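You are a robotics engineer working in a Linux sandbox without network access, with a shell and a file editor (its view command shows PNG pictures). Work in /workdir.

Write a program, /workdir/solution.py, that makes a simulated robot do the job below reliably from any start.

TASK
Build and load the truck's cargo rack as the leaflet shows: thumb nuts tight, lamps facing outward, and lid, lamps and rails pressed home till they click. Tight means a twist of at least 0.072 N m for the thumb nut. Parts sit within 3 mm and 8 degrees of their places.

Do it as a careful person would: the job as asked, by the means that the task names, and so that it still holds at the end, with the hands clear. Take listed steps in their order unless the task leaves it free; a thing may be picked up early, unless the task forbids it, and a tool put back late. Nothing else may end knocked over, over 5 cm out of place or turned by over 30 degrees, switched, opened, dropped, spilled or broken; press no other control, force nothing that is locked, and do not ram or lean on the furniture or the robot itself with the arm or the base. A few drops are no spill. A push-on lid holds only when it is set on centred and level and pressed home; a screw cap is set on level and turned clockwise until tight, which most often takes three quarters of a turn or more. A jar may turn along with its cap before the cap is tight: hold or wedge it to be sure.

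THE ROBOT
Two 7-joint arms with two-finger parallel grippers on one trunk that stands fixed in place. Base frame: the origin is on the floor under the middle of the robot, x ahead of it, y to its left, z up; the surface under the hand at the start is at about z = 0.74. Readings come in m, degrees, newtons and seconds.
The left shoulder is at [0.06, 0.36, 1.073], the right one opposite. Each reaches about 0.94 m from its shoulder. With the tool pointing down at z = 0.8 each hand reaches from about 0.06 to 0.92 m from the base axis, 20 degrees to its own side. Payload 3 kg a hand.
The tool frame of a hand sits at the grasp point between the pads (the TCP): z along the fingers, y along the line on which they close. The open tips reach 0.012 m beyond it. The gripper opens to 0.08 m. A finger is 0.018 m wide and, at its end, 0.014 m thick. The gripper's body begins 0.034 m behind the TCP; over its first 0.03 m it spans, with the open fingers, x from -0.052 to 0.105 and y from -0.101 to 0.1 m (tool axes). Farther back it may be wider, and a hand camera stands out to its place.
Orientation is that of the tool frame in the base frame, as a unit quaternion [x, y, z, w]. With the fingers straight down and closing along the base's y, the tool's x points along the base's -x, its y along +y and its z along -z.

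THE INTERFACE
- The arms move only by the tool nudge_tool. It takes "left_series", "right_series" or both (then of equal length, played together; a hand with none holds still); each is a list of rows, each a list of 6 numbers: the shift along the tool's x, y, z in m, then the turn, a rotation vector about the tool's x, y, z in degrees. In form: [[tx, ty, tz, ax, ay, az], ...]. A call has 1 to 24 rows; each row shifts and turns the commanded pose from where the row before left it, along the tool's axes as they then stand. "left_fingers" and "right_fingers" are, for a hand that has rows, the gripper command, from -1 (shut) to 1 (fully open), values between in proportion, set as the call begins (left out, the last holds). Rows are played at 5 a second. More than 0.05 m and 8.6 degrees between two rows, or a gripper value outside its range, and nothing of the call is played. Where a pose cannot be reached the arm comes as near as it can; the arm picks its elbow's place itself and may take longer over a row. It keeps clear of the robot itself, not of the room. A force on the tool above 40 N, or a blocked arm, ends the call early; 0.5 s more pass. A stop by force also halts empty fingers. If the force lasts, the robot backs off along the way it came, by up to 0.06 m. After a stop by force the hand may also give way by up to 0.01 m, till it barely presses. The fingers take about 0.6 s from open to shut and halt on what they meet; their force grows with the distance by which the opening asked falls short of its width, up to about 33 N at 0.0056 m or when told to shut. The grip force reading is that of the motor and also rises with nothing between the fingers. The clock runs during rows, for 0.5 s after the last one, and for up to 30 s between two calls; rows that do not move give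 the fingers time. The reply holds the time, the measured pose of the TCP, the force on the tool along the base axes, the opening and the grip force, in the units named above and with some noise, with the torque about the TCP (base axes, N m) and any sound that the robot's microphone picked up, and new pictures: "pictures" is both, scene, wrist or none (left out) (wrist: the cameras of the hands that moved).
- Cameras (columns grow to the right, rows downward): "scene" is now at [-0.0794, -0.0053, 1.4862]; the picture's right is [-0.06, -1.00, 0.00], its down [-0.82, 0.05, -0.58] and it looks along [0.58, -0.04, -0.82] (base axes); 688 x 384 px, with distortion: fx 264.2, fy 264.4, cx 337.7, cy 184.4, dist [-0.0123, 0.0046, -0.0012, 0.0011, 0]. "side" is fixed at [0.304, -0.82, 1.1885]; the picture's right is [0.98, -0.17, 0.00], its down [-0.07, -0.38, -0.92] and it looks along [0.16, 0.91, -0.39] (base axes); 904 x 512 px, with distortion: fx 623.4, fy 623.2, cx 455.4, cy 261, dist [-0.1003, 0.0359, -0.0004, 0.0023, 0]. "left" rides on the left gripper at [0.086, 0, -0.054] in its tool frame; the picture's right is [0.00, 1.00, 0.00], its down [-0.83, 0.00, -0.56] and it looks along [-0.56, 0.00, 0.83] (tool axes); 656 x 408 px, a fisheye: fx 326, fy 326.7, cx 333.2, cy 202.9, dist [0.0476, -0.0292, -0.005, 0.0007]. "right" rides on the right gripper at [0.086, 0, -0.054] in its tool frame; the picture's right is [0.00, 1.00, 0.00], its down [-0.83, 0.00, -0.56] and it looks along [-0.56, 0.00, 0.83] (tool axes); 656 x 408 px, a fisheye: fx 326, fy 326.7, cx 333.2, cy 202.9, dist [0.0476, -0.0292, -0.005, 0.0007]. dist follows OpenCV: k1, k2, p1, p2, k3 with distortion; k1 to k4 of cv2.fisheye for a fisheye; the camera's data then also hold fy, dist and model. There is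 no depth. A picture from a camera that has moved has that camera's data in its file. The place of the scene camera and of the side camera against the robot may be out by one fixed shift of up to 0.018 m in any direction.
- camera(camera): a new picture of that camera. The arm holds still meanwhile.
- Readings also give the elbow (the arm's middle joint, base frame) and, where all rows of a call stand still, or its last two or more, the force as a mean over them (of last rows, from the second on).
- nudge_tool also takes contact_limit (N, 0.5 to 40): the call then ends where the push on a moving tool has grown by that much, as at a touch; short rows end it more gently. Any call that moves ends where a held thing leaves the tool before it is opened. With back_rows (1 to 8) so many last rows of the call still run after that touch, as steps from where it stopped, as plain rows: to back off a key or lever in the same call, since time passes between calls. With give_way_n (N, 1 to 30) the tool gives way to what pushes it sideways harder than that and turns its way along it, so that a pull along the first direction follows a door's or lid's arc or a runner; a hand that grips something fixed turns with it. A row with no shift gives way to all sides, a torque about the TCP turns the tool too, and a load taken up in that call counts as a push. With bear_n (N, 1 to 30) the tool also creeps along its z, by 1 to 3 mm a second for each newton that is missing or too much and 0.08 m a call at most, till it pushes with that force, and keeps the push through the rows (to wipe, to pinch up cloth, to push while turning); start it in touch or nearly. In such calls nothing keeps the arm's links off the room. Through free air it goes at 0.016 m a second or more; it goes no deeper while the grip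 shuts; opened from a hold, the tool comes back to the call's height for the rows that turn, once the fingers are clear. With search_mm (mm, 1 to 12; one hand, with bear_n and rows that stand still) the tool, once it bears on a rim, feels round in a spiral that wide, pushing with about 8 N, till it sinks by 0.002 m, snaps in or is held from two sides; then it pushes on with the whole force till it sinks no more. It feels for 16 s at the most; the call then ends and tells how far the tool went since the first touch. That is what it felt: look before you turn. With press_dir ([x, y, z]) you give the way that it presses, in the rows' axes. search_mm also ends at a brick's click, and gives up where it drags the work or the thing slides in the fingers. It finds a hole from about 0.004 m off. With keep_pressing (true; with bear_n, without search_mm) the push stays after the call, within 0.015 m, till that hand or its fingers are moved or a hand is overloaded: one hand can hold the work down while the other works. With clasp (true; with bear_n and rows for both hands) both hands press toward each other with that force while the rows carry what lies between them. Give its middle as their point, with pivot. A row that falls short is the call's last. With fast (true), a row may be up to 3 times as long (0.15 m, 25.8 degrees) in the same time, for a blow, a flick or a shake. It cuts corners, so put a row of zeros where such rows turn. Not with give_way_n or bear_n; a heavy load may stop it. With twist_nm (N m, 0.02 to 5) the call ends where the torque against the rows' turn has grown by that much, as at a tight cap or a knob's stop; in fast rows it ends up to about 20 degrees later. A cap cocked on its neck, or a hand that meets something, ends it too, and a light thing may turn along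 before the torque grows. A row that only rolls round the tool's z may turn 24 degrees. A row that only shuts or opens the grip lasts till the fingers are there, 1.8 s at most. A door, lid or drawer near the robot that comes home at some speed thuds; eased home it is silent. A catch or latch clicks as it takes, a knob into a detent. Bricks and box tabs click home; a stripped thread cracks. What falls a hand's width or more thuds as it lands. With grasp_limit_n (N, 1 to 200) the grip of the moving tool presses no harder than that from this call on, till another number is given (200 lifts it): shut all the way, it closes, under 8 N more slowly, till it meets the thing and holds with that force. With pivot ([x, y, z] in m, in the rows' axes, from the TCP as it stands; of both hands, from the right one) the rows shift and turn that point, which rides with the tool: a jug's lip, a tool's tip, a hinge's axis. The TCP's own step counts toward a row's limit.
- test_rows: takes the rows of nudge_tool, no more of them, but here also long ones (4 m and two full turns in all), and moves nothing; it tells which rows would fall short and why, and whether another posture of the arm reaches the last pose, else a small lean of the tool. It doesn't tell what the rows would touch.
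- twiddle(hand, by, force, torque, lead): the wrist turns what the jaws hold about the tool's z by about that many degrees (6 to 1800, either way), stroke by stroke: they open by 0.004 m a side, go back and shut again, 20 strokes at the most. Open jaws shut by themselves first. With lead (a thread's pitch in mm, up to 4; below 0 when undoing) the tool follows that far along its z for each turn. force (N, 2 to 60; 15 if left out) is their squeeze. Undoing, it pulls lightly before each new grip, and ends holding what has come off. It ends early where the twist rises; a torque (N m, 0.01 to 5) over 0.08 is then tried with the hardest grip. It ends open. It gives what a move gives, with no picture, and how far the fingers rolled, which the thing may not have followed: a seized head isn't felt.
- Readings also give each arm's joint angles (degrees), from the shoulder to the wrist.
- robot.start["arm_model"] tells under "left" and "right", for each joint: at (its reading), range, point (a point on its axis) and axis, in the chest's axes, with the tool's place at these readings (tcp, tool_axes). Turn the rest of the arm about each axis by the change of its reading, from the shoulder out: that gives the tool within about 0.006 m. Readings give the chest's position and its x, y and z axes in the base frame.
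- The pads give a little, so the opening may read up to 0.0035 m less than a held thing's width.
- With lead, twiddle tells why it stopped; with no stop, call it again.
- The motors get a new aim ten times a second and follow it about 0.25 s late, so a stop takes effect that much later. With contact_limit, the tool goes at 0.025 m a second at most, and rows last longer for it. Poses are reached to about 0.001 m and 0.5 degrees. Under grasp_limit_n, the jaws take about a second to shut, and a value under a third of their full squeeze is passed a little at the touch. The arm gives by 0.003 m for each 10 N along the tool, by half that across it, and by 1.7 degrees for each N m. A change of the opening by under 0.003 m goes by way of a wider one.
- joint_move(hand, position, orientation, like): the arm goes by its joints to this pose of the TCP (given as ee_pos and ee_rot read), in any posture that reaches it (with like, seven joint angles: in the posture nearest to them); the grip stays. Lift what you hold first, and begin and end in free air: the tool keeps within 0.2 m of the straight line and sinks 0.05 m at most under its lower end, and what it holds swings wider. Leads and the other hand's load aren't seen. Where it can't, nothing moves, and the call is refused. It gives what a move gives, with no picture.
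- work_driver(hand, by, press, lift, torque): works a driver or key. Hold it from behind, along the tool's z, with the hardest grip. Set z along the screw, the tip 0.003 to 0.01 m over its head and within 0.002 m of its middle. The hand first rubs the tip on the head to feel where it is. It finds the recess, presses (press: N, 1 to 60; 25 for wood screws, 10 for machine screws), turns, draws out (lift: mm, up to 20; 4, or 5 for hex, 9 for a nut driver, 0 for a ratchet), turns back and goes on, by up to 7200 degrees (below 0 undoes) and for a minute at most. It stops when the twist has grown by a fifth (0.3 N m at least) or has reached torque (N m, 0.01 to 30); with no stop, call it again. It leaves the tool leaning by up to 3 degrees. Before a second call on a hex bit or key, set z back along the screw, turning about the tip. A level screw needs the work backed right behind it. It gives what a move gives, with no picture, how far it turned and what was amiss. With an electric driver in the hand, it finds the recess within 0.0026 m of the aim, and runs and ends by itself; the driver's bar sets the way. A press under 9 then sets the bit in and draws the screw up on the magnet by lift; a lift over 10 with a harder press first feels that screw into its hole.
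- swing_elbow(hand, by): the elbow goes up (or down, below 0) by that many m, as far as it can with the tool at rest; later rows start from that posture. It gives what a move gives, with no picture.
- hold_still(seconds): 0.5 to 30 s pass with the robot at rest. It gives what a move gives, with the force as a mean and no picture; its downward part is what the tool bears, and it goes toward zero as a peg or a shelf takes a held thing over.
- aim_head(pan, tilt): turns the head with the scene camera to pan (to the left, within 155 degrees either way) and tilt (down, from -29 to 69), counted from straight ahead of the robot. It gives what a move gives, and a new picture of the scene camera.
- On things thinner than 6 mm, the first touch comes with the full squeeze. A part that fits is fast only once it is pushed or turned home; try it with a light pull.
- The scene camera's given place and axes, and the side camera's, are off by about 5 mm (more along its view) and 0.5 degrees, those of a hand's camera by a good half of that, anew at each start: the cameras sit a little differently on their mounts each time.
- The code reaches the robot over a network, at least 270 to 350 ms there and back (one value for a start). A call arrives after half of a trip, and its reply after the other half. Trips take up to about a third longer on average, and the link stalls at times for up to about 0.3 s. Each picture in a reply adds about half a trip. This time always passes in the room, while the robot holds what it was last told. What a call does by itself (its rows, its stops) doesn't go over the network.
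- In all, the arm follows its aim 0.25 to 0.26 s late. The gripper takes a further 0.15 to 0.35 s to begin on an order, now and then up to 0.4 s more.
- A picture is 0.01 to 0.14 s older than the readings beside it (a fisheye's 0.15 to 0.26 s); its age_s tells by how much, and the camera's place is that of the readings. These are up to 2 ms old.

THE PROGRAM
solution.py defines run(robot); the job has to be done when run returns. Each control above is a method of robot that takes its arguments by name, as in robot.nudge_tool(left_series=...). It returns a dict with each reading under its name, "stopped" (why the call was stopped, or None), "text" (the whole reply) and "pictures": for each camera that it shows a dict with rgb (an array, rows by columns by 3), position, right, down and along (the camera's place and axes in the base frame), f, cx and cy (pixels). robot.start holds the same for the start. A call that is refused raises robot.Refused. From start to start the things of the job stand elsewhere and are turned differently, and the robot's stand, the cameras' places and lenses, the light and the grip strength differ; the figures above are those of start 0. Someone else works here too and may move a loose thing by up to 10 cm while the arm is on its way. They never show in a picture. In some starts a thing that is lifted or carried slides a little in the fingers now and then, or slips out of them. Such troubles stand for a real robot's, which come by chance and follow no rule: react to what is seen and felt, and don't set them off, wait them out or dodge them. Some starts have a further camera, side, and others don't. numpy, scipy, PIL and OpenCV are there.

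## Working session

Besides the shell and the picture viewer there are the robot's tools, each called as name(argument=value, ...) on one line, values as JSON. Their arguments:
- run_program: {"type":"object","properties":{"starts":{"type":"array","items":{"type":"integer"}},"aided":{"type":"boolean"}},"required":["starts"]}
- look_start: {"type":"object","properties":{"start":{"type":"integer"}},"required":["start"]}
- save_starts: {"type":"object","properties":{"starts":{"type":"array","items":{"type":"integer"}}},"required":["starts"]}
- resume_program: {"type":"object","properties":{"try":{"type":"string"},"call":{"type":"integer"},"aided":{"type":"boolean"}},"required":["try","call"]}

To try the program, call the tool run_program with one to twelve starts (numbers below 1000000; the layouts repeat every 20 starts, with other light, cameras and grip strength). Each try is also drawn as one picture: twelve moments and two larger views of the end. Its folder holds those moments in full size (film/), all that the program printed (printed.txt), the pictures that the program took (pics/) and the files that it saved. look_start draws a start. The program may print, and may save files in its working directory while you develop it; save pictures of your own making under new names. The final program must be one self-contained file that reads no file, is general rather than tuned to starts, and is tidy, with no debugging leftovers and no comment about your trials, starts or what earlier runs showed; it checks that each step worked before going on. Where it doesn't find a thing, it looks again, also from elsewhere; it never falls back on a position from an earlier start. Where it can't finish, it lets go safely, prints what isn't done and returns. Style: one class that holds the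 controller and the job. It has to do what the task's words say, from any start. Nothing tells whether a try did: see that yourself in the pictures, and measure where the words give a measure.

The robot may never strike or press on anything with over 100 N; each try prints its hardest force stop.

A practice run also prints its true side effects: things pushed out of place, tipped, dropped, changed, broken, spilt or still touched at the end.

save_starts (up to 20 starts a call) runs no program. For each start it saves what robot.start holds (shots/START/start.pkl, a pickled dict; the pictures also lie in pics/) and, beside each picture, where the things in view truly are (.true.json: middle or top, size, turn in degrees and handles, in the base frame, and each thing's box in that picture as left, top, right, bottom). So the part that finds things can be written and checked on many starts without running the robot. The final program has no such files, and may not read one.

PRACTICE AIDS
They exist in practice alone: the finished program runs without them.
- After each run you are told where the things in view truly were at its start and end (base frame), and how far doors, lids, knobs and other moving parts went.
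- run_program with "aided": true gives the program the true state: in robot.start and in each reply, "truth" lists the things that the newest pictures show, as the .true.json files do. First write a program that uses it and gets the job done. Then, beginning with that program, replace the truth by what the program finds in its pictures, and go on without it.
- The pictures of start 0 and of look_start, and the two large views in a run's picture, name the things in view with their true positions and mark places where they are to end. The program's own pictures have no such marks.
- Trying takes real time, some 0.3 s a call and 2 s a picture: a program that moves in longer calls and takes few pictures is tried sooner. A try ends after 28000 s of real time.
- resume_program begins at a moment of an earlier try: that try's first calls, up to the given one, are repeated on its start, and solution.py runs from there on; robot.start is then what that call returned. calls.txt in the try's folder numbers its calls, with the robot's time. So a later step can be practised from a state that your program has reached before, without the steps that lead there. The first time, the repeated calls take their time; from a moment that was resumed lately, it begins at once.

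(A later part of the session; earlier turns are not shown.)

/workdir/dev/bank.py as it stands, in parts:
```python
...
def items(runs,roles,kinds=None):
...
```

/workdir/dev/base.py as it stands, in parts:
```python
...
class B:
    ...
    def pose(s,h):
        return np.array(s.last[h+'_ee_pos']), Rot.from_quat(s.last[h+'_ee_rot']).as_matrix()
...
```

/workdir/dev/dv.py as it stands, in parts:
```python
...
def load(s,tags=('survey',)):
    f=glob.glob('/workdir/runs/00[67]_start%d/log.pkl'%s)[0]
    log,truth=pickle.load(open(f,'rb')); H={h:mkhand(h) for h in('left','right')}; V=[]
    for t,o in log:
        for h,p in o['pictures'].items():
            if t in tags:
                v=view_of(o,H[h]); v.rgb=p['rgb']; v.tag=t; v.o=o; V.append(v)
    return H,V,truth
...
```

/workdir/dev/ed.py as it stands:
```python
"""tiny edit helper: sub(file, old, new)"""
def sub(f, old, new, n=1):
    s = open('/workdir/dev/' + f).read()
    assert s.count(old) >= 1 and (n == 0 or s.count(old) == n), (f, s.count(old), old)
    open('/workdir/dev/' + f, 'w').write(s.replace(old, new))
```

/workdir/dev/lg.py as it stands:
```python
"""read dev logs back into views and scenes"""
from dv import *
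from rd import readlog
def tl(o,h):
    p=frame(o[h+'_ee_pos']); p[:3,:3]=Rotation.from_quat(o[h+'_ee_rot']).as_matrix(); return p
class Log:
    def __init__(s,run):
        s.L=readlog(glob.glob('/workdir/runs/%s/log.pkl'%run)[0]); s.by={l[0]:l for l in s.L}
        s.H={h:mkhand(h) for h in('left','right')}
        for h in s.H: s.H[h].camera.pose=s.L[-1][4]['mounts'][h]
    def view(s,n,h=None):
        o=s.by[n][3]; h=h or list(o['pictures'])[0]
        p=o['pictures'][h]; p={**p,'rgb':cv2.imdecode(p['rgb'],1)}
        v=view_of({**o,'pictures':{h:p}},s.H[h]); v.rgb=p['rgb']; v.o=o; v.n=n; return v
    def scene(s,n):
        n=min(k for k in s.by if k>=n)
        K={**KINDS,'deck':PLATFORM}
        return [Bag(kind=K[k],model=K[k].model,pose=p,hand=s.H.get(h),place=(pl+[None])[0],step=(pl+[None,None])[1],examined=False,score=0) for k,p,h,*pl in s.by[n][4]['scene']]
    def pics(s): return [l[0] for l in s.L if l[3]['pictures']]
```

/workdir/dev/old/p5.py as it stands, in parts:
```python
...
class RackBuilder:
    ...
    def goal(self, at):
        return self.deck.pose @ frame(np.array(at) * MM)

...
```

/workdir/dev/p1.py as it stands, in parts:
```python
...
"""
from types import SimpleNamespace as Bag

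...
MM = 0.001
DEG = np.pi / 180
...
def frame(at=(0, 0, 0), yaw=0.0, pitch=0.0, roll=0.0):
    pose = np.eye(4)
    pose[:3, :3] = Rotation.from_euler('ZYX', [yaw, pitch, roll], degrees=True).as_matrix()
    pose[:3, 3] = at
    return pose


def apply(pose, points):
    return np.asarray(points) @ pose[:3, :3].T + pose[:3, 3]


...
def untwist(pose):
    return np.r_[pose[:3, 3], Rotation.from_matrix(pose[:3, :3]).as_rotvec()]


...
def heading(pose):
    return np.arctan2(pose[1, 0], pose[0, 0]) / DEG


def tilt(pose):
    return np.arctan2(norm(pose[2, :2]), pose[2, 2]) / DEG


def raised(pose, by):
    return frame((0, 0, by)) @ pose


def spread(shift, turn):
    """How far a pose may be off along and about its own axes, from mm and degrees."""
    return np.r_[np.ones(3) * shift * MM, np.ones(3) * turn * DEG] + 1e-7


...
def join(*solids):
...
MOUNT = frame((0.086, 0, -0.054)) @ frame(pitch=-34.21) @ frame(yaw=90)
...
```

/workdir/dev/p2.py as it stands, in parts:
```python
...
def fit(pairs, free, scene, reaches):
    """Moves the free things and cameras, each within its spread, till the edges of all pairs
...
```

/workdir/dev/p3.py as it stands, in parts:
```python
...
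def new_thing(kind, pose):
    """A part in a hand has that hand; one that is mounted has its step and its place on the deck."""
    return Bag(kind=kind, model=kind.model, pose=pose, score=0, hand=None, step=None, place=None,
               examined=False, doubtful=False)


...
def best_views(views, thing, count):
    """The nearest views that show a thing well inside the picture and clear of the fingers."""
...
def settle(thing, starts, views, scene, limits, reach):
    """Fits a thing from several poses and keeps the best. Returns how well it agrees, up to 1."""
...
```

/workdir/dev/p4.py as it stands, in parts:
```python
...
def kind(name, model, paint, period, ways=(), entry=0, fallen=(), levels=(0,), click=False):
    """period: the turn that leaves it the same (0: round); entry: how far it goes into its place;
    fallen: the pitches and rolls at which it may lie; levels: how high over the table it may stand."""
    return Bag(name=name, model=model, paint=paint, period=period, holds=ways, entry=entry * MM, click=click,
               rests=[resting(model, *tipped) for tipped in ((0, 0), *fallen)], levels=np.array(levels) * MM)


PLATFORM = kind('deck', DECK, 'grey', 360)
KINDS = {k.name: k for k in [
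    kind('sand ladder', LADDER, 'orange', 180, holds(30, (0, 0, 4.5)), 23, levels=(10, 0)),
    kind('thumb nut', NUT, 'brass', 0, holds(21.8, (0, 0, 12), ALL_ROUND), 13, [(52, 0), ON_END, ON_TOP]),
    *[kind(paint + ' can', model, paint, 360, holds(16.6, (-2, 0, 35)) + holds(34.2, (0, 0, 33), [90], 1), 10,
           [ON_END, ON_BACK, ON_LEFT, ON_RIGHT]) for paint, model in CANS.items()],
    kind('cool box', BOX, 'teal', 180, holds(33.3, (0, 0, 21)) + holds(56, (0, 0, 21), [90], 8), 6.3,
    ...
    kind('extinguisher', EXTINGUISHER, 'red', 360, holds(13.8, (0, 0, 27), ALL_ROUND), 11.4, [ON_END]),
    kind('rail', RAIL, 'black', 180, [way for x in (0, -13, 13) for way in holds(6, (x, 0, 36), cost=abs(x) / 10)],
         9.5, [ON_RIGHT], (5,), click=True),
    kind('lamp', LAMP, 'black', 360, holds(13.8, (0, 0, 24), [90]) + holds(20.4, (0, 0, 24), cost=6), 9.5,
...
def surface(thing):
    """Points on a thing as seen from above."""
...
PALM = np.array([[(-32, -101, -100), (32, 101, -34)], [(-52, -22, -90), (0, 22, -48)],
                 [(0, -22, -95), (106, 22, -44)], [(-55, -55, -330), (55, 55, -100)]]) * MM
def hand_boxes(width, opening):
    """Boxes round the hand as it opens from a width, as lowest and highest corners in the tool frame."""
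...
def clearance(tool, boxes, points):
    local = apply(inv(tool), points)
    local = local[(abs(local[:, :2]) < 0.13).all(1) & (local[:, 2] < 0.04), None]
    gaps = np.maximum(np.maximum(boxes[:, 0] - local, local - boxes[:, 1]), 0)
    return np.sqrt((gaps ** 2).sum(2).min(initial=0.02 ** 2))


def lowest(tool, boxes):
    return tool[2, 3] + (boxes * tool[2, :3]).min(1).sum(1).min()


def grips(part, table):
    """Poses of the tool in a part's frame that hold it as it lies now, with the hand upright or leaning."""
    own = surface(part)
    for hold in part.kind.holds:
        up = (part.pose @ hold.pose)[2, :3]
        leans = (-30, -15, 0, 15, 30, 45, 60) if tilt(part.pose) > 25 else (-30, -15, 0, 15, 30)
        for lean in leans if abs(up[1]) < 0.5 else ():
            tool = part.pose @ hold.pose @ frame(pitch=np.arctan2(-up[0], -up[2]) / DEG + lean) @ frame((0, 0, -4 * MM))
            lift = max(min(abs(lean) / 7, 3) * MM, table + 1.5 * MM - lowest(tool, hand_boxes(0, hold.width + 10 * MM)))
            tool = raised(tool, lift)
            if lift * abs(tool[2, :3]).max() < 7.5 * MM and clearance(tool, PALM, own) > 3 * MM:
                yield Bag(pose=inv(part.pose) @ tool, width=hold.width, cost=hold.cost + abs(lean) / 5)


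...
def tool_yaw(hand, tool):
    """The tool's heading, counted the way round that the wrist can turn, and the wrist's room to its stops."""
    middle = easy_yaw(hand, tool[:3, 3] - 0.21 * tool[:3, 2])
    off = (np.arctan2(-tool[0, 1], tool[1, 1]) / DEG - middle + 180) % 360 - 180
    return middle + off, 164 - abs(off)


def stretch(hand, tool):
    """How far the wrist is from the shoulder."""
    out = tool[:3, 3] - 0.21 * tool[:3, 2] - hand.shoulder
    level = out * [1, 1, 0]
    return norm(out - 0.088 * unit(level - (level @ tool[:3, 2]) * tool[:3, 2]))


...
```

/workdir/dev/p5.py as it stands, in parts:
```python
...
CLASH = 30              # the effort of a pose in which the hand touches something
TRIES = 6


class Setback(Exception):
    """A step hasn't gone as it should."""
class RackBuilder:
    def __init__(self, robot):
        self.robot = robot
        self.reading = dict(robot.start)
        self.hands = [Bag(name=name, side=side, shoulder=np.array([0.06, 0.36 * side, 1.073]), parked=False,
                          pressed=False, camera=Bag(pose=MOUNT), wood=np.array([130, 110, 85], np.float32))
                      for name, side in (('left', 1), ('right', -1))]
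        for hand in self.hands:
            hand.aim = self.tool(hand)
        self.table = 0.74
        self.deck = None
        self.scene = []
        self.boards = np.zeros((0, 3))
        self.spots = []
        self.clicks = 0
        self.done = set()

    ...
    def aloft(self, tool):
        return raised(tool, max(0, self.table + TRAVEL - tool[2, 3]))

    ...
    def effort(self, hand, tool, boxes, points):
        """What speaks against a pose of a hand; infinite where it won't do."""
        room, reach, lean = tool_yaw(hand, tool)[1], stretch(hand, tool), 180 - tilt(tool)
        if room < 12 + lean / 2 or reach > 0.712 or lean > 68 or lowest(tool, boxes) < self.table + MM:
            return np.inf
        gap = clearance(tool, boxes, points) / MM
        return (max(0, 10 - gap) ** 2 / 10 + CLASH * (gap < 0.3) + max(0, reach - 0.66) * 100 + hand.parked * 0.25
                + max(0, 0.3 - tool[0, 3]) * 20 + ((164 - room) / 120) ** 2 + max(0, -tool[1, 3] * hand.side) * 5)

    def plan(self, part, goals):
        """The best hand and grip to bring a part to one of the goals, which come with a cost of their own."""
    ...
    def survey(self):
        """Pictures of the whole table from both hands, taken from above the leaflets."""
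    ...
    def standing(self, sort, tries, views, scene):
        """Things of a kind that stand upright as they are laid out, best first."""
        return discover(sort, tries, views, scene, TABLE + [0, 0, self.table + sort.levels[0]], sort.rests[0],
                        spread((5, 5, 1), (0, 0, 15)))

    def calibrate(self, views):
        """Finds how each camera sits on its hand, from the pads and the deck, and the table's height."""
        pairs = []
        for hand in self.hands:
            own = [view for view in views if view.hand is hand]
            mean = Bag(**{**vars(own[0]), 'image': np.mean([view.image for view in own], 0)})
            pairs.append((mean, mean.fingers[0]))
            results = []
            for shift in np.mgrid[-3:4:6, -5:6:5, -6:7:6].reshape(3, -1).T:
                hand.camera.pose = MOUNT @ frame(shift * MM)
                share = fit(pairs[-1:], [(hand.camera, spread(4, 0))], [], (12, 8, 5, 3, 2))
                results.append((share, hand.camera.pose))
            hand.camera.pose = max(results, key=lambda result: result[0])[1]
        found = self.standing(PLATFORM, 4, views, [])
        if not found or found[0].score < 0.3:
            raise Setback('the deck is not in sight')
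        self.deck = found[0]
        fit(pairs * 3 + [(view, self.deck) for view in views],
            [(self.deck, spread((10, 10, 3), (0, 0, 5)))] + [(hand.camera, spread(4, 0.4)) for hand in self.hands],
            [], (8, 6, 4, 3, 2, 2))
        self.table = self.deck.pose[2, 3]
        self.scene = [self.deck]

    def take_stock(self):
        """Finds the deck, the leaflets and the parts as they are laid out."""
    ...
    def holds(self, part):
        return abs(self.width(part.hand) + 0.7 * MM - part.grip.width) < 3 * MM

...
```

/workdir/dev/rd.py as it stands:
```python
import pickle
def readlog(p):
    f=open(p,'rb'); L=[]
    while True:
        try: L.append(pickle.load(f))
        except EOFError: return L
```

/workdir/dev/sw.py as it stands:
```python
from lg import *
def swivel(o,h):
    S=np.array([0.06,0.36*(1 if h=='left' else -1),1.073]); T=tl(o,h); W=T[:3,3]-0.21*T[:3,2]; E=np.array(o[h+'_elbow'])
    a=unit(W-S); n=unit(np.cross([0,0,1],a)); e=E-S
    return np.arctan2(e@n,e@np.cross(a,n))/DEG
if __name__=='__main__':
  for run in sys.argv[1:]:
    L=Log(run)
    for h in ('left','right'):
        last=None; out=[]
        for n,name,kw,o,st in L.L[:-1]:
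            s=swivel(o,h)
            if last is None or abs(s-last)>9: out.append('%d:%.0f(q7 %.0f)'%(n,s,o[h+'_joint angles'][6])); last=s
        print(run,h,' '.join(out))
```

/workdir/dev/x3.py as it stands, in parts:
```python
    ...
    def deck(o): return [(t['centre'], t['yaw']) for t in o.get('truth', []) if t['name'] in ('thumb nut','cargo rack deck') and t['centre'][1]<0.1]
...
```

```bash
cd /workdir/dev; python3 sw.py 014_start31 014_start33 014_start34| cut -c1-1100; grep -n "sweep" ../runs/014_start3[134]/trace.txt; grep -c "out of reach" ../runs/014_start3*/trace.txt
```

```text
014_start31 left 1:-0(q7 3) 12:11(q7 -41) 16:-2(q7 -83) 20:12(q7 10) 21:-18(q7 -10) 23:8(q7 30) 24:25(q7 34) 27:11(q7 -29) 32:20(q7 -35) 33:-32(q7 -84) 38:-14(q7 -102) 40:-25(q7 -124) 56:-54(q7 48) 59:-22(q7 -200) 61:-57(q7 47) 63:-26(q7 -202) 65:-59(q7 46) 67:-29(q7 -204) 69:-61(q7 46) 71:-31(q7 -206) 73:-62(q7 46) 75:-32(q7 -207) 77:-63(q7 45) 79:-34(q7 -208) 81:-63(q7 46) 83:-34(q7 -208) 85:-64(q7 46) 87:-47(q7 -118) 89:-63(q7 45) 91:-48(q7 -118) 93:-63(q7 45) 106:-51(q7 -85) 115:-63(q7 49) 118:-32(q7 -204) 120:-64(q7 49) 122:-35(q7 -205) 124:-65(q7 48) 126:-35(q7 -205) 128:-64(q7 48) 130:-36(q7 -206) 132:-65(q7 49) 134:-36(q7 -205) 136:-65(q7 48) 138:-37(q7 -206) 140:-65(q7 48) 142:-36(q7 -206) 144:-65(q7 48) 146:-49(q7 -116) 148:-65(q7 49) 150:-51(q7 -87) 154:-64(q7 49) 161:-50(q7 -88) 165:-34(q7 -182) 171:-57(q7 -8) 180:-48(q7 -94) 289:-61(q7 -6) 292:-47(q7 -60) 304:-67(q7 -9) 307:-54(q7 -63) 319:-74(q7 -12) 322:-61(q7 -67) 334:-81(q7 -15) 337:-69(q7 -70) 349:-84(q7 -16) 352:-72(q7 -71)
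014_start31 right 1:-2(q7 26) 203:-11(q7 -38) 213:9(q7 32) 218:-1(q7 -68) 237:9(q7 22) 249:-5(q7 -148) 267:4(q7 23) 276:-5(q7 -53) 288:5(q7 28) 294:-13(q7 -38) 295:-27(q7 -119) 296:-15(q7 -55) 300:-1(q7 -22) 302:-14(q7 28) 303:12(q7 24) 305:2(q7 2) 308:-10(q7 48) 309:-24(q7 -33) 310:-37(q7 -115) 311:-25(q7 -50) 315:9(q7 -30) 316:-8(q7 30) 317:-25(q7 33) 318:21(q7 17) 320:4(q7 1) 321:-12(q7 10) 323:-21(q7 54) 324:-34(q7 -27) 325:-47(q7 -111) 326:-38(q7 -44) 330:18(q7 -39) 331:-18(q7 37) 332:-35(q7 38) 333:-25(q7 54) 334:-47(q7 40) 339:-59(q7 -19) 346:17(q7 13) 347:36(q7 3) 348:-24(q7 52) 349:-45(q7 39) 350:-35(q7 28) 353:-47(q7 65) 354:-58(q7 -20)
014_start33 left 1:0(q7 3) 9:10(q7 -52) 37:-1(q7 -23) 85:11(q7 -119) 96:-5(q7 82) 99:31(q7 -148) 101:-4(q7 82) 103:32(q7 -147) 105:-5(q7 82) 107:32(q7 -147) 109:-4(q7 82) 111:32(q7 -147) 113:-4(q7 82) 115:32(q7 -147) 117:-4(q7 82) 119:33(q7 -146) 121:-4(q7 82) 123:33(q7 -147) 125:-4(q7 82) 127:19(q7 -61) 129:-4(q7 83) 131:20(q7 -61) 133:-3(q7 83) 146:22(q7 -150) 150:13(q7 -34) 155:1(q7 -81) 159:24(q7 -120) 164:2(q7 -32) 168:26(q7 -123) 170:-6(q7 -28) 172:10(q7 8) 173:-15(q7 -8) 175:7(q7 30) 176:23(q7 33) 177:-10(q7 -32) 187:14(q7 11) 188:-20(q7 -12) 190:12(q7 32) 191:30(q7 36) 192:-17(q7 -38) 198:-5(q7 -1) 199:22(q7 15) 200:-28(q7 -18) 203:-40(q7 2) 204:-26(q7 -45) 215:-36(q7 -24) 216:-46(q7 2) 219:-33(q7 -51) 227:-42(q7 -28) 228:-53(q7 -3) 231:-40(q7 -55)
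014_start33 right 1:-2(q7 25) 41:32(q7 54) 43:-3(q7 -174) 45:27(q7 58) 47:-7(q7 -169) 49:23(q7 62) 51:-10(q7 -165) 53:19(q7 65) 55:-13(q7 -162) 57:17(q7 67) 59:-17(q7 -158) 61:15(q7 69) 63:-18(q7 -156) 65:14(q7 71) 67:-21(q7 -154) 69:0(q7 -9) 71:-21(q7 -152) 73:-1(q7 -16) 77:-21(q7 -152) 84:17(q7 -37) 171:-16(q7 36) 172:-32(q7 37) 173:28(q7 12) 175:4(q7 0) 176:-18(q7 13) 179:-35(q7 -18) 180:-48(q7 -99) 181:-22(q7 2) 183:-11(q7 8) 185:-46(q7 15) 186:11(q7 17) 187:32(q7 5) 188:-20(q7 49) 189:-41(q7 36) 190:-28(q7 23) 193:-37(q7 71) 194:-50(q7 -11) 195:-60(q7 -96) 197:-48(q7 16) 198:13(q7 16) 199:34(q7 5) 200:-22(q7 50) 201:-43(q7 37) 202:-32(q7 26) 206:-52(q7 -10) 207:-62(q7 -95) 208:-51(q7 20) 213:17(q7 13) 214:36(q7 3) 215:-25(q7 54) 216:-46(q7 40) 222:-64(q7 -94) 224:-51(q7 19) 225:16(q7 13) 226:38(q7 4) 227:-26(q7 54) 228:-46(q7 40) 234:-64(q7 -94) 236:-52(q7 19)
014_start34 left 1:0(q7 3) 8:-18(q7 -94) 9:-6(q7 -86) 10:-21(q7 -131) 12:-36(q7 -81) 17:-21(q7 -99) 21:-35(q7 -81) 35:-54(q7 44) 38:-24(q7 -204) 40:-56(q7 42) 42:-26(q7 -206) 44:-58(q7 42) 46:-27(q7 -208) 48:-59(q7 42) 50:-28(q7 -209) 52:-60(q7 42) 54:-29(q7 -210) 56:-59(q7 42) 58:-30(q7 -209) 60:-60(q7 43) 62:-30(q7 -209) 64:-60(q7 42) 66:-42(q7 -121) 68:-59(q7 42) 70:-42(q7 -120) 72:-59(q7 42) 74:-42(q7 -121) 76:-59(q7 42) 78:-41(q7 -121) 80:-60(q7 42) 94:-69(q7 -72) 95:-98(q7 -74)
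014_start34 right 1:-3(q7 26) 3:8(q7 27) 7:-5(q7 -17)
../runs/014_start31/trace.txt:129:      ## sweep left -205.7 58.25
../runs/014_start31/trace.txt:201:      ## sweep left -211.2 52.85
../runs/014_start33/trace.txt:85:      ## sweep right -54.52 209.5
../runs/014_start33/trace.txt:157:      ## sweep left -213.9 50.07
../runs/014_start34/trace.txt:83:      ## sweep left -215.8 48.16
../runs/014_start30/trace.txt:6
../runs/014_start31/trace.txt:0
../runs/014_start32/trace.txt:0
../runs/014_start33/trace.txt:0
../runs/014_start34/trace.txt:12
../runs/014_start35/trace.txt:0
```

```bash
cd /workdir/dev; cat > c1.py <<'EOF'
"""offline: calibrate on logged surveys; prints deck error against the truth and the mounts"""
from lg import *
import json
def note(*a): pass
RackBuilder.take_stock.__globals__['note']=note
def mkjob(run):
    L=Log(run); lay=int(run.split('start')[1])%20
    st=pickle.load(open('/workdir/shots/%d/start.pkl'%lay,'rb'))
    class R:
        start=st; Refused=KeyError; n=0
        def nudge_tool(s,**kw):
            s.n+=1; o=L.by[s.n][3]
            return {**o,'pictures':{h:{**p,'rgb':cv2.imdecode(p['rgb'],1)} for h,p in o['pictures'].items()}}
    job=RackBuilder(R()); job.L=L
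    job.truth=[t for n in range(1,7) for t in L.by[n][3].get('truth',[])]
    return job
if __name__=='__main__':
  for run in [f.split('/')[-1] for a in sys.argv[1:] for f in sorted(glob.glob('/workdir/runs/'+a))]:
    job=mkjob(run); t0=time.time(); V=job.survey(); job.calibrate(V)
    d=[t for t in job.truth if 'deck' in t['name']][0]
    share=fit([(v,job.deck) for v in V],[(job.deck,spread(0.01,0.01))],[],(2,))
    print(run,'score %.2f share %.2f'%(job.deck.score,share),'err',(job.deck.pose[:3,3]-[*d['centre'][:2],0.74])*1000,'%.1f'%((heading(job.deck.pose)-d['yaw']+90)%180-90),'flip' if abs((heading(job.deck.pose)-d['yaw']+180)%360-180)>90 else '',*[untwist(inv(MOUNT)@h.camera.pose)/spread(1,1) for h in job.hands],'%.0fs'%(time.time()-t0),flush=True)
EOF
export OMP_NUM_THREADS=1 OPENBLAS_NUM_THREADS=1; (python3 c1.py '014*' '013*[012]' > /tmp/c1a.txt 2>&1 &  python3 c1.py '012*' '013*[345]' > /tmp/c1b.txt 2>&1; wait); cat /tmp/c1a.txt /tmp/c1b.txt
```

```text
014_start30 score 0.63 share 0.62 err [-0.35 -0.13 -0.66] -0.2  [-0.91  2.45 -1.83 -0.1  -0.04 -0.03] [-0.98 -0.84 -9.01  0.02 -0.12 -0.01] 17s
014_start31 score 0.44 share 0.21 err [-11.85  -1.24   0.67] 4.6  [-4.77  2.64 -2.66  0.14 -0.27  0.12] [ 3.23  4.27  3.46  0.35 -0.03 -0.01] 27s
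014_start32 score 0.67 share 0.62 err [ 0.05 -0.59  0.21] 0.5  [ 1.93  1.18 -2.59 -0.12 -0.07 -0.08] [-2.49 -0.62 -1.94 -0.23 -0.02 -0.07] 22s
014_start33 score 0.46 share 0.32 err [-7.83  0.37  1.28] -2.0  [-2.87  0.65 -4.8   0.19 -0.15  0.27] [-1.85  2.39 -5.22  0.35 -0.07 -0.17] 32s
014_start34 score 0.64 share 0.66 err [-0.27 -0.39 -0.12] 0.4  [-1.29 -0.86  0.65 -0.26 -0.04 -0.18] [-0.94 -0.55  0.39  0.15  0.1   0.05] 14s
014_start35 score 0.67 share 0.65 err [-0.45 -0.59  0.16] -0.2  [ 0.82 -1.19 -3.93 -0.21 -0.07  0.19] [-0.07  1.43 -4.6  -0.1   0.4  -0.11] 26s
013_start0 score 0.70 share 0.64 err [ 0.24 -1.04 -0.22] -0.1  [ 0.28 -0.95 -1.25  0.06  0.12 -0.04] [-0.66  1.15 -4.23 -0.03  0.03 -0.01] 17s
013_start1 score 0.65 share 0.59 err [ 0.12 -0.22  0.24] 0.5  [ 2.26  3.73 -8.14 -0.23 -0.05 -0.11] [-1.99 -1.43  1.57 -0.29  0.21  0.23] 20s
013_start2 score 0.69 share 0.67 err [ 0.14 -0.55  0.53] 0.2  [-0.98  0.95  0.97 -0.07  0.16 -0.14] [ 1.88 -0.48 -4.77 -0.17  0.   -0.16] 34s
012_start24 score 0.46 share 0.28 err [-9.31 -0.68  2.12] 3.3  [ 0.32  2.7  -0.07  0.28 -0.15  0.01] [-1.15  1.02 -2.11  0.38  0.41  0.11] 13s
012_start25 score 0.65 share 0.56 err [ 0.52 -0.99 -0.12] -0.3  [-0.76 -1.55 -0.06  0.06 -0.07  0.22] [ 0.37  1.61 -2.22 -0.03 -0.17  0.02] 18s
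012_start26 score 0.67 share 0.64 err [-0.11 -0.21  0.13] 0.1  [ 3.16  1.56  0.37  0.13  0.06 -0.19] [ 1.04  2.98 -4.29  0.33 -0.31  0.07] 24s
012_start27 score 0.45 share 0.28 err [-9.66 -1.4   0.1 ] 3.2  [-2.   -0.46  3.26  0.24 -0.21  0.15] [-4.91 -1.42 -7.06  0.38  0.11 -0.1 ] 25s
012_start28 score 0.68 share 0.66 err [ 0.16  0.07 -0.16] 0.1  [ 0.79 -1.76  1.29  0.23  0.07  0.09] [ 1.19  1.16  2.91 -0.12 -0.16 -0.16] 18s
012_start29 score 0.66 share 0.61 err [ 0.49 -0.72  0.16] 0.5  [ 2.83 -0.5  -2.76  0.17 -0.11  0.14] [-0.96  2.31 -1.04 -0.13 -0.33 -0.31] 36s
013_start3 score 0.69 share 0.65 err [-0.69 -0.86 -0.13] -0.3  [ 2.37  1.08  0.87  0.17 -0.01 -0.06] [ 1.58 -1.1  -4.7  -0.28  0.02 -0.  ] 17s
013_start4 score 0.71 share 0.64 err [ 0.1  -0.88 -0.36] 0.4  [ 1.6   0.6  -1.83 -0.08  0.11 -0.02] [ 1.58 -2.21 -1.22 -0.06 -0.19  0.32] 19s
013_start5 score 0.67 share 0.62 err [-0.24 -1.03  0.07] -0.2  [-1.84  3.82  4.22 -0.06  0.08  0.13] [-1.64 -1.04 -0.65 -0.23  0.08 -0.14] 15s
```

```bash
cd /workdir/dev; mkdir -p old/r14; cp p?.py old/r14/; python3 - <<'EOF'
from ed import sub
sub('p5.py','''    def calibrate(self, views):''','''    def find_deck(self, views):
        """The deck's pose, and how well it agrees. The lines on the deck repeat, so fits from all round compete."""
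        found = self.standing(PLATFORM, 4, views, [])
        if not found:
            raise Setback('the deck is not in sight')
        deck = found[0]
        for size in (1, 0.6):
            starts = [deck.pose @ frame(np.array([x, y, 0]) * size * MM, yaw * size + half)
                      for x, y, yaw, half in product((-8, 0, 8), (-9, 0, 9), (-4, 0, 4), (0, 180)) if not (half and x)]
            deck.score = settle(deck, starts, best_views(views, deck, 4), [], spread((5, 5, 1), (0, 0, 5)), 8)
            if deck.score > 0.6:
                break
        if deck.score < 0.3:
            raise Setback('the deck is not in sight')
        return deck

    def calibrate(self, views):''')
sub('p5.py','''        found = self.standing(PLATFORM, 4, views, [])
        if not found or found[0].score < 0.3:
            raise Setback('the deck is not in sight')
        self.deck = found[0]
''','''        self.deck = self.find_deck(views)
''')
sub('p1.py','from types import','from itertools import product\nfrom types import')
EOF
export OMP_NUM_THREADS=1 OPENBLAS_NUM_THREADS=1; (python3 c1.py '014*3[13]' '013*0' > /tmp/c1a.txt 2>&1 &  python3 c1.py '012*2[475]' > /tmp/c1b.txt 2>&1; wait); cat /tmp/c1a.txt /tmp/c1b.txt
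```

```text
014_start31 score 0.69 share 0.62 err [-0.59 -0.52  0.1 ] 0.2  [-5.24  1.92 -2.35 -0.3  -0.14 -0.12] [ 3.39  3.26  3.9  -0.28 -0.12 -0.02] 57s
014_start33 score 0.67 share 0.65 err [-0.35 -0.19  0.1 ] 0.3  [-3.3  -0.33 -4.36 -0.39  0.01  0.15] [-1.16  1.69 -4.97 -0.03 -0.34 -0.  ] 56s
013_start0 score 0.70 share 0.64 err [ 0.25 -1.04 -0.22] -0.1  [ 0.28 -0.95 -1.25  0.05  0.12 -0.04] [-0.65  1.14 -4.24 -0.04  0.03 -0.01] 48s
012_start24 score 0.68 share 0.67 err [ 0.07 -0.72 -0.22] 0.4  [-0.35  1.95  0.25 -0.15  0.1  -0.19] [ 0.06 -0.15 -1.61 -0.27 -0.02  0.47] 48s
012_start25 score 0.65 share 0.56 err [ 0.52 -0.99 -0.13] -0.3  [-0.76 -1.54 -0.06  0.07 -0.07  0.22] [ 0.37  1.61 -2.21 -0.03 -0.17  0.02] 49s
012_start27 score 0.70 share 0.70 err [ 0.3  -0.94  0.16] -0.1  [-2.41 -1.13  3.6  -0.18 -0.11 -0.08] [-4.49 -2.71 -6.59 -0.32  0.02  0.14] 51s
```

```bash
cd /workdir/runs; for s in 32 35; do grep -v '##' 014_start$s/trace.txt | sed -n '6p;7p;30p;80p;200p;$p' | cut -c1-60; done; sed -n 24,52p 014_start32/trace.txt | cut -c1-170; cat 014_start33/printed.txt | head; grep -n -B3 -A3 "left the\|THUD\|thud" 014_start33/trace.txt | cut -c1-250 | head -20
```

```text
6 t21/28 nudge left=10 right=10 fast=True picture=wrist fing
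7 t54/237 nudge right=11 fast=True -> [359.8,-479.6,999.1] F
30 t120/330 nudge left=15 fast=True picture=wrist -> [618.9,
80 t256/506 nudge left=6 picture=wrist -> [618.7,74.2,865.1]
200 t618/939 nudge right=6 picture=wrist -> [546.5,-42.7,865
269 t852/1221 nudge left=15 fast=True -> [360.2,481.0,998.9]
6 t21/38 nudge left=10 right=10 fast=True picture=wrist fing
7 t54/263 nudge right=11 fast=True -> [360.0,-477.8,1000.1] 
30 t121/358 nudge left=16 picture=wrist -> [583.3,30.0,816.8
80 t255/534 nudge left=6 picture=wrist -> [580.6,30.4,864.6]
200 t619/977 nudge right=11 bear_n=6 give_wa=1 press_d=[0.01
320 t1017/1492 nudge right=15 fast=True -> [361.1,-480.6,100
      ## found tool chest 0.5473 [0.439 -0.147 0.74] 121.7
      ## PART sand ladder left 3.105 [0.469 0.225 0.75] [0.00 0.00 0.00]
7 t54/237 nudge right=11 fast=True -> [359.8,-479.6,999.1] F[0.7,-0.8,-0.4] M[0.06,0.0,0.0] w80.1 q3,7=[-13,-14]
8 t58/243 nudge left=12 fast=True picture=wrist fingers=0.0 -> [469.6,225.2,865.4] F[-0.04,-0.33,-0.06] M[0.0,-0.01,0.0] w40.0 q3,7=[20,-72]
      ## look 0.7271 [0.739 -0.04 -0.00 0.00 -0.00 -0.203]
9 t60/244 nudge left=3 -> [469.3,225.2,815.5] F[-0.7,-0.1,0.9] M[0.01,0.0,-0.02] w40.0 q3,7=[16,-66]
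10 t63/247 nudge left=12 contact=3 -> [468.1,226.3,758.5] F[-0.2,0.0,-0.5] M[-0.04,-0.02,-0.02] w40.0 q3,7=[8,-59]
11 t64/248 nudge left=2 fingers=-1.0 -> [468.3,226.3,758.6] F[-0.21,-0.04,-0.16] M[-0.01,0.0,0.0] w28.6 q3,7=[8,-59]
      ## grip -1.4 [-0.8 0.451 -0.115 -0.00 -0.162 0.114]
12 t69/258 nudge left=18 picture=wrist -> [617.1,39.2,806.8] F[-0.11,-0.25,-0.45] M[-0.04,-0.03,0.02] w28.6 q3,7=[17,-51]
      ## deck 0.5535 [-0.623 -0.09 0.00 0.00 0.01 -0.04]
      ## held 0.5016 [0.223 0.154 -0.05 -0.271 0.06 0.258] 0.5235 [-0.511 0.03 0.662]
13 t71/262 nudge left=2 -> [616.7,39.0,797.4] F[0.1,-1.1,0.1] M[0.01,-0.04,0.02] w28.6 q3,7=[17,-51]
14 t76/268 nudge left=17 bear_n=6 give_wa=1 press_d=[0.0,0.0,1.0] -> [617.0,38.6,770.7] F[-0.03,0.13,2.29] M[0.13,-0.01,0.0] w28.6 q3,7=[16,-50]
      ## at [-0.512 0.574 -0.155 -0.186 0.135 0.131] 0
      ## at [-0.512 0.574 -0.155 -0.186 0.135 0.131] 0
      ## at [-0.512 0.574 -0.155 -0.186 0.135 0.131] 0
15 t78/271 nudge left=2 fingers=-0.15 -> [617.0,38.5,770.7] F[-0.07,0.07,0.09] M[0.0,-0.03,0.01] w33.9 q3,7=[16,-50]
16 t80/274 nudge left=6 picture=wrist -> [616.8,39.7,864.1] F[-0.15,-0.2,0.16] M[0.02,-0.04,-0.01] w33.9 q3,7=[20,-53]
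      ## deck 0.5459 [-0.139 -0.06 -0.04 0.00 0.00 -0.04]
      ## check 0.6524 [-0.705 -0.497 -0.104 0.02 -0.212 0.129] sand ladder
      ## PART sand ladder left 8.258 [0.531 0.222 0.75] [0.00 0.00 0.01]
17 t83/279 nudge left=9 picture=wrist fingers=0.0 -> [530.2,222.0,865.3] F[0.19,-0.02,-0.14] M[0.02,0.01,0.01] w40.0 q3,7=[21,-70]
      ## look 0.7432 [0.851 0.04 -0.00 -0.00 -0.00 -0.04]
18 t85/281 nudge left=3 -> [530.1,222.7,815.4] F[-0.1,-0.4,0.5] M[0.01,-0.01,0.01] w40.0 q3,7=[17,-66]
19 t88/284 nudge left=12 contact=3 -> [529.9,222.4,759.1] F[-0.2,-0.2,-0.4] M[0.01,0.04,0.04] w40.0 q3,7=[12,-61]
20 t90/286 nudge left=2 fingers=-1.0 -> [529.8,222.3,759.3] F[-0.16,0.19,0.4] M[0.01,0.0,-0.01] w29.1 q3,7=[12,-61]
      ## grip -0.9 [0.88 0.876 0.587 -0.08 -0.08 0.08]
21 t94/293 nudge left=17 picture=wrist -> [616.7,37.0,808.7] F[0.06,-0.18,-0.18] M[0.04,-0.03,0.02] w29.1 q3,7=[19,-50]
Setback: stopped in row 21 (left hand): the held thing left the tool; the commanded pose is now the measured one.
Setback: the fingers met something above the red can.
Setback: no red can is in sight.
Setback: the fingers met something above the red can.
Setback: no red can is in sight.
Setback: no red can is in sight.
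Not done: red can, cool box, lid, tool chest, extinguisher, gas bottle, lamp, lamp, lamp, lamp, rail, rail.
252-166 t522/810 nudge left=8 contact=3 -> [749.7,238.7,779.7] F[-0.5,-0.5,0.1] M[0.01,-0.01,-0.04] w44.3 q3,7=[3,-34]
253-167 t524/811 nudge left=2 fingers=-1.0 -> [749.7,238.6,779.8] F[0.07,-0.06,-0.13] M[-0.03,0.03,0.01] w34.1 q3,7=[3,-34]
254-      ## grip -0.1 [-0.569 -0.351 1.52 0.06 -0.15 -0.13]
255:168 t529/817 nudge left=21 fast=True picture=wrist -> [599.7,-107.4,815.0] F[0.36,-0.05,-0.61] M[0.0,0.03,-0.02] w0.0 q3,7=[29,-123] | stopped in row 21 (left hand): the held thing left the tool; the commanded pose is now the measured one
256:      ## SETBACK stopped in row 21 (left hand): the held thing left the tool; the commanded pose is now the measured one
257-169 t531/818 nudge left=2 fingers=-0.85 -> [599.8,-107.3,815.2] F[-0.16,0.05,0.28] M[0.04,-0.03,-0.03] w6.2 q3,7=[29,-123]
258-170 t536/820 nudge left=21 fast=True -> [359.4,480.3,999.0] F[-0.2,-0.4,0.0] M[0.01,0.02,0.0] w6.2 q3,7=[10,-28]
259-171 t540/826 nudge left=16 right=16 fast=True picture=wrist fingers=1 fingers=1 -> [521.6,330.2,1040.4] F[-0.09,-0.09,0.02] M[0.04,0.01,0.04] w80.2 q3,7=[28,1]
```

```bash
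cd /workdir/dev; python3 - <<'EOF'
from ed import sub
sub('p4.py','''    """Poses of the tool in a part's frame that hold it as it lies now, with the hand upright or leaning."""
    own = surface(part)
    for hold in part.kind.holds:
        up = (part.pose @ hold.pose)[2, :3]
        leans = (-30, -15, 0, 15, 30, 45, 60) if tilt(part.pose) > 25 else (-30, -15, 0, 15, 30)
        for lean in leans if abs(up[1]) < 0.5 else ():
            tool = part.pose @ hold.pose @ frame(pitch=np.arctan2(-up[0], -up[2]) / DEG + lean) @ frame((0, 0, -4 * MM))
            lift = max(min(abs(lean) / 7, 3) * MM, table + 1.5 * MM - lowest(tool, hand_boxes(0, hold.width + 10 * MM)))
            tool = raised(tool, lift)
            if lift * abs(tool[2, :3]).max() < 7.5 * MM and clearance(tool, PALM, own) > 3 * MM:
                yield Bag(pose=inv(part.pose) @ tool, width=hold.width, cost=hold.cost + abs(lean) / 5)
''','''    """Poses of the tool in a part's frame that hold it as it lies now: upright or leaning, deep or by the tips."""
    own = surface(part)
    for hold in part.kind.holds:
        up = (part.pose @ hold.pose)[2, :3]
        leans = (-30, -15, 0, 15, 30, 45, 60) if tilt(part.pose) > 25 else (-30, -15, 0, 15, 30)
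        for lean in leans if abs(up[1]) < 0.5 else ():
            deep = part.pose @ hold.pose @ frame(pitch=np.arctan2(-up[0], -up[2]) / DEG + lean) @ frame((0, 0, -4 * MM))
            least = max(min(abs(lean) / 7, 3) * MM, table + 1.5 * MM - lowest(deep, hand_boxes(0, hold.width)))
            for more in (0, 3, 6):
                lift = least + more * MM
                tool = raised(deep, lift)
                local = apply(inv(tool), own)
                caught = local[abs(local[:, 0]) < 9 * MM, 2].min(initial=1) < 7.5 * MM
                if caught and lift * abs(tool[2, :3]).max() < 7.5 * MM and clearance(tool, PALM, own) > 3 * MM:
                    yield Bag(pose=inv(part.pose) @ tool, width=hold.width, cost=hold.cost + abs(lean) / 5 + more)
''')
sub('p4.py','''[way for x in (0, -13, 13) for way in holds(6, (x, 0, 36), cost=abs(x) / 10)],
         9.5,''','''[way for x in range(-54, 55, 18) for way in holds(6, (x, 0, 36), cost=abs(x) / 7)],
         9.5,''')
sub('p5.py','''        room, reach, lean = tool_yaw(hand, tool)[1], stretch(hand, tool), 180 - tilt(tool)
        if room < 12 + lean / 2 or reach > 0.712 or lean > 68 or lowest(tool, boxes) < self.table + MM:
            return np.inf
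        gap = clearance(tool, boxes, points) / MM
        return (max(0, 10 - gap) ** 2 / 10 + CLASH * (gap < 0.3) + max(0, reach - 0.66) * 100 + hand.parked * 0.25
                + max(0, 0.3 - tool[0, 3]) * 20 + ((164 - room) / 120) ** 2 + max(0, -tool[1, 3] * hand.side) * 5)
''','''        room, lean = tool_yaw(hand, tool)[1], 180 - tilt(tool)
        near, far = sorted(stretch(hand, pose) for pose in (tool, self.aloft(tool)))
        if room < 12 + lean / 2 or near < FOLDED or far > STRETCHED or lowest(tool, boxes) < self.table + MM:
            return np.inf
        gap = clearance(tool, boxes, points) / MM
        strain = 100 * max(0, FOLDED + 0.05 - near, far - STRETCHED + 0.05) + ((164 - room) / 120) ** 2
        failed = sum((1 if other is hand else 0.4) * np.exp(-((untwist(inv(pose) @ tool) / spread(12, 20)) ** 2).sum())
                     for other, pose in self.mishaps)
        return (max(0, 10 - gap) ** 2 / 10 + CLASH * (gap < 0.3) + strain + 20 * failed
                + hand.parked * 0.25 + max(0, -tool[1, 3] * hand.side) * 5)
''')
sub('p5.py','''TRIES = 6
''','''FOLDED, STRETCHED = 0.232, 0.712    # how near to its shoulder a wrist can be, and how far
TRIES = 6
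''')
sub('p5.py','''        self.spots = []
''','''        self.spots = []
        self.mishaps = []
''')
EOF
cat > u1.py <<'EOF'
"""offline: can each kind be set upright from each rest, on an empty table?"""
from lg import *
st=pickle.load(open('/workdir/shots/0/start.pkl','rb'))
job=RackBuilder(Bag(start=st)); job.deck=new_thing(PLATFORM,frame((0.6,0.4,0.74))); job.scene=[job.deck]
spot=np.array([0.5,0,0.74])
for sort in KINDS.values():
    if sort.name in('green can','blue can'): continue
    for k,rest in enumerate(sort.rests[1:],1):
        out=[]
        for yaw in (0,90,180,270):
            part=new_thing(sort,frame(spot,yaw)@rest)
            o=[]
            for j,r in enumerate(sort.rests):
                if tilt(r)<tilt(rest)+1 and j!=k:
                    w=job.plan(part,[(frame(spot,y)@r,0) for y in range(0,360,30)])
                    if w.cost<np.inf: o.append('%d:%.0f(%.0f>%.0f)'%(j,w.cost,180-tilt(part.pose@w.grip.pose),180-tilt(w.goal@w.grip.pose)))
            out.append(' '.join(o))
        print(sort.name,k,'tilt %.0f'%tilt(rest),' | '.join(out),flush=True)
EOF
time python3 u1.py
```

```text
thumb nut 1 tilt 52 0:4(0>52) | 0:3(15>37) | 0:4(0>52) | 0:3(15>37)
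thumb nut 2 tilt 90 1:3(15>23) | 1:3(15>23) | 1:3(15>53) | 1:3(15>23)
thumb nut 3 tilt 180  |  |  | 
red can 1 tilt 90 0:7(30>60) | 0:6(30>60) | 0:7(30>60) | 0:6(30>60)
red can 2 tilt 90 0:7(30>60) | 0:6(30>60) | 0:7(30>60) | 0:6(30>60)
red can 3 tilt 90 0:7(30>60) | 0:8(30>60) | 0:7(30>60) | 0:8(30>60)
red can 4 tilt 90 0:7(30>60) | 0:8(30>60) | 0:7(30>60) | 0:8(30>60)
cool box 1 tilt 90 0:7(30>60) | 0:6(30>60) | 0:7(30>60) | 0:6(30>60)
cool box 2 tilt 90 0:14(30>60) | 0:15(30>60) | 0:14(30>60) | 0:15(30>60)
cool box 3 tilt 180 1:7(30>60) | 1:6(30>60) | 1:7(30>60) | 1:6(30>60)
lid 1 tilt 90 0:15(60>30) | 0:12(60>30) | 0:12(60>30) | 0:12(60>30)
lid 2 tilt 180  |  |  | 
gas bottle 1 tilt 90 0:7(30>60) | 0:6(30>60) | 0:7(30>60) | 0:6(30>60)
gas bottle 2 tilt 180  |  |  | 
extinguisher 1 tilt 90 0:7(30>60) | 0:6(30>60) | 0:7(30>60) | 0:6(30>60)
rail 1 tilt 90  |  |  | 
lamp 1 tilt 90 0:13(30>60) | 0:12(30>60) | 0:13(30>60) | 0:12(30>60)
lamp 2 tilt 90 0:13(30>60) | 0:12(30>60) | 0:13(30>60) | 0:12(30>60)
lamp 3 tilt 72 0:3(15>57) | 0:4(15>57) | 0:3(15>57) | 0:4(15>57)
lamp 4 tilt 72 0:3(15>57) | 0:4(15>57) | 0:3(15>57) | 0:4(15>57)
tool chest 1 tilt 90  |  |  | 
tool chest 2 tilt 90 0:12(60>30) | 0:15(60>30) | 0:12(60>30) | 0:12(60>30)
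tool chest 3 tilt 156 1:8(15>51) | 1:7(30>36) | 1:8(15>51) | 1:7(30>36)
real	0m23.788s
user	0m37.200s
sys	0m0.192s
```

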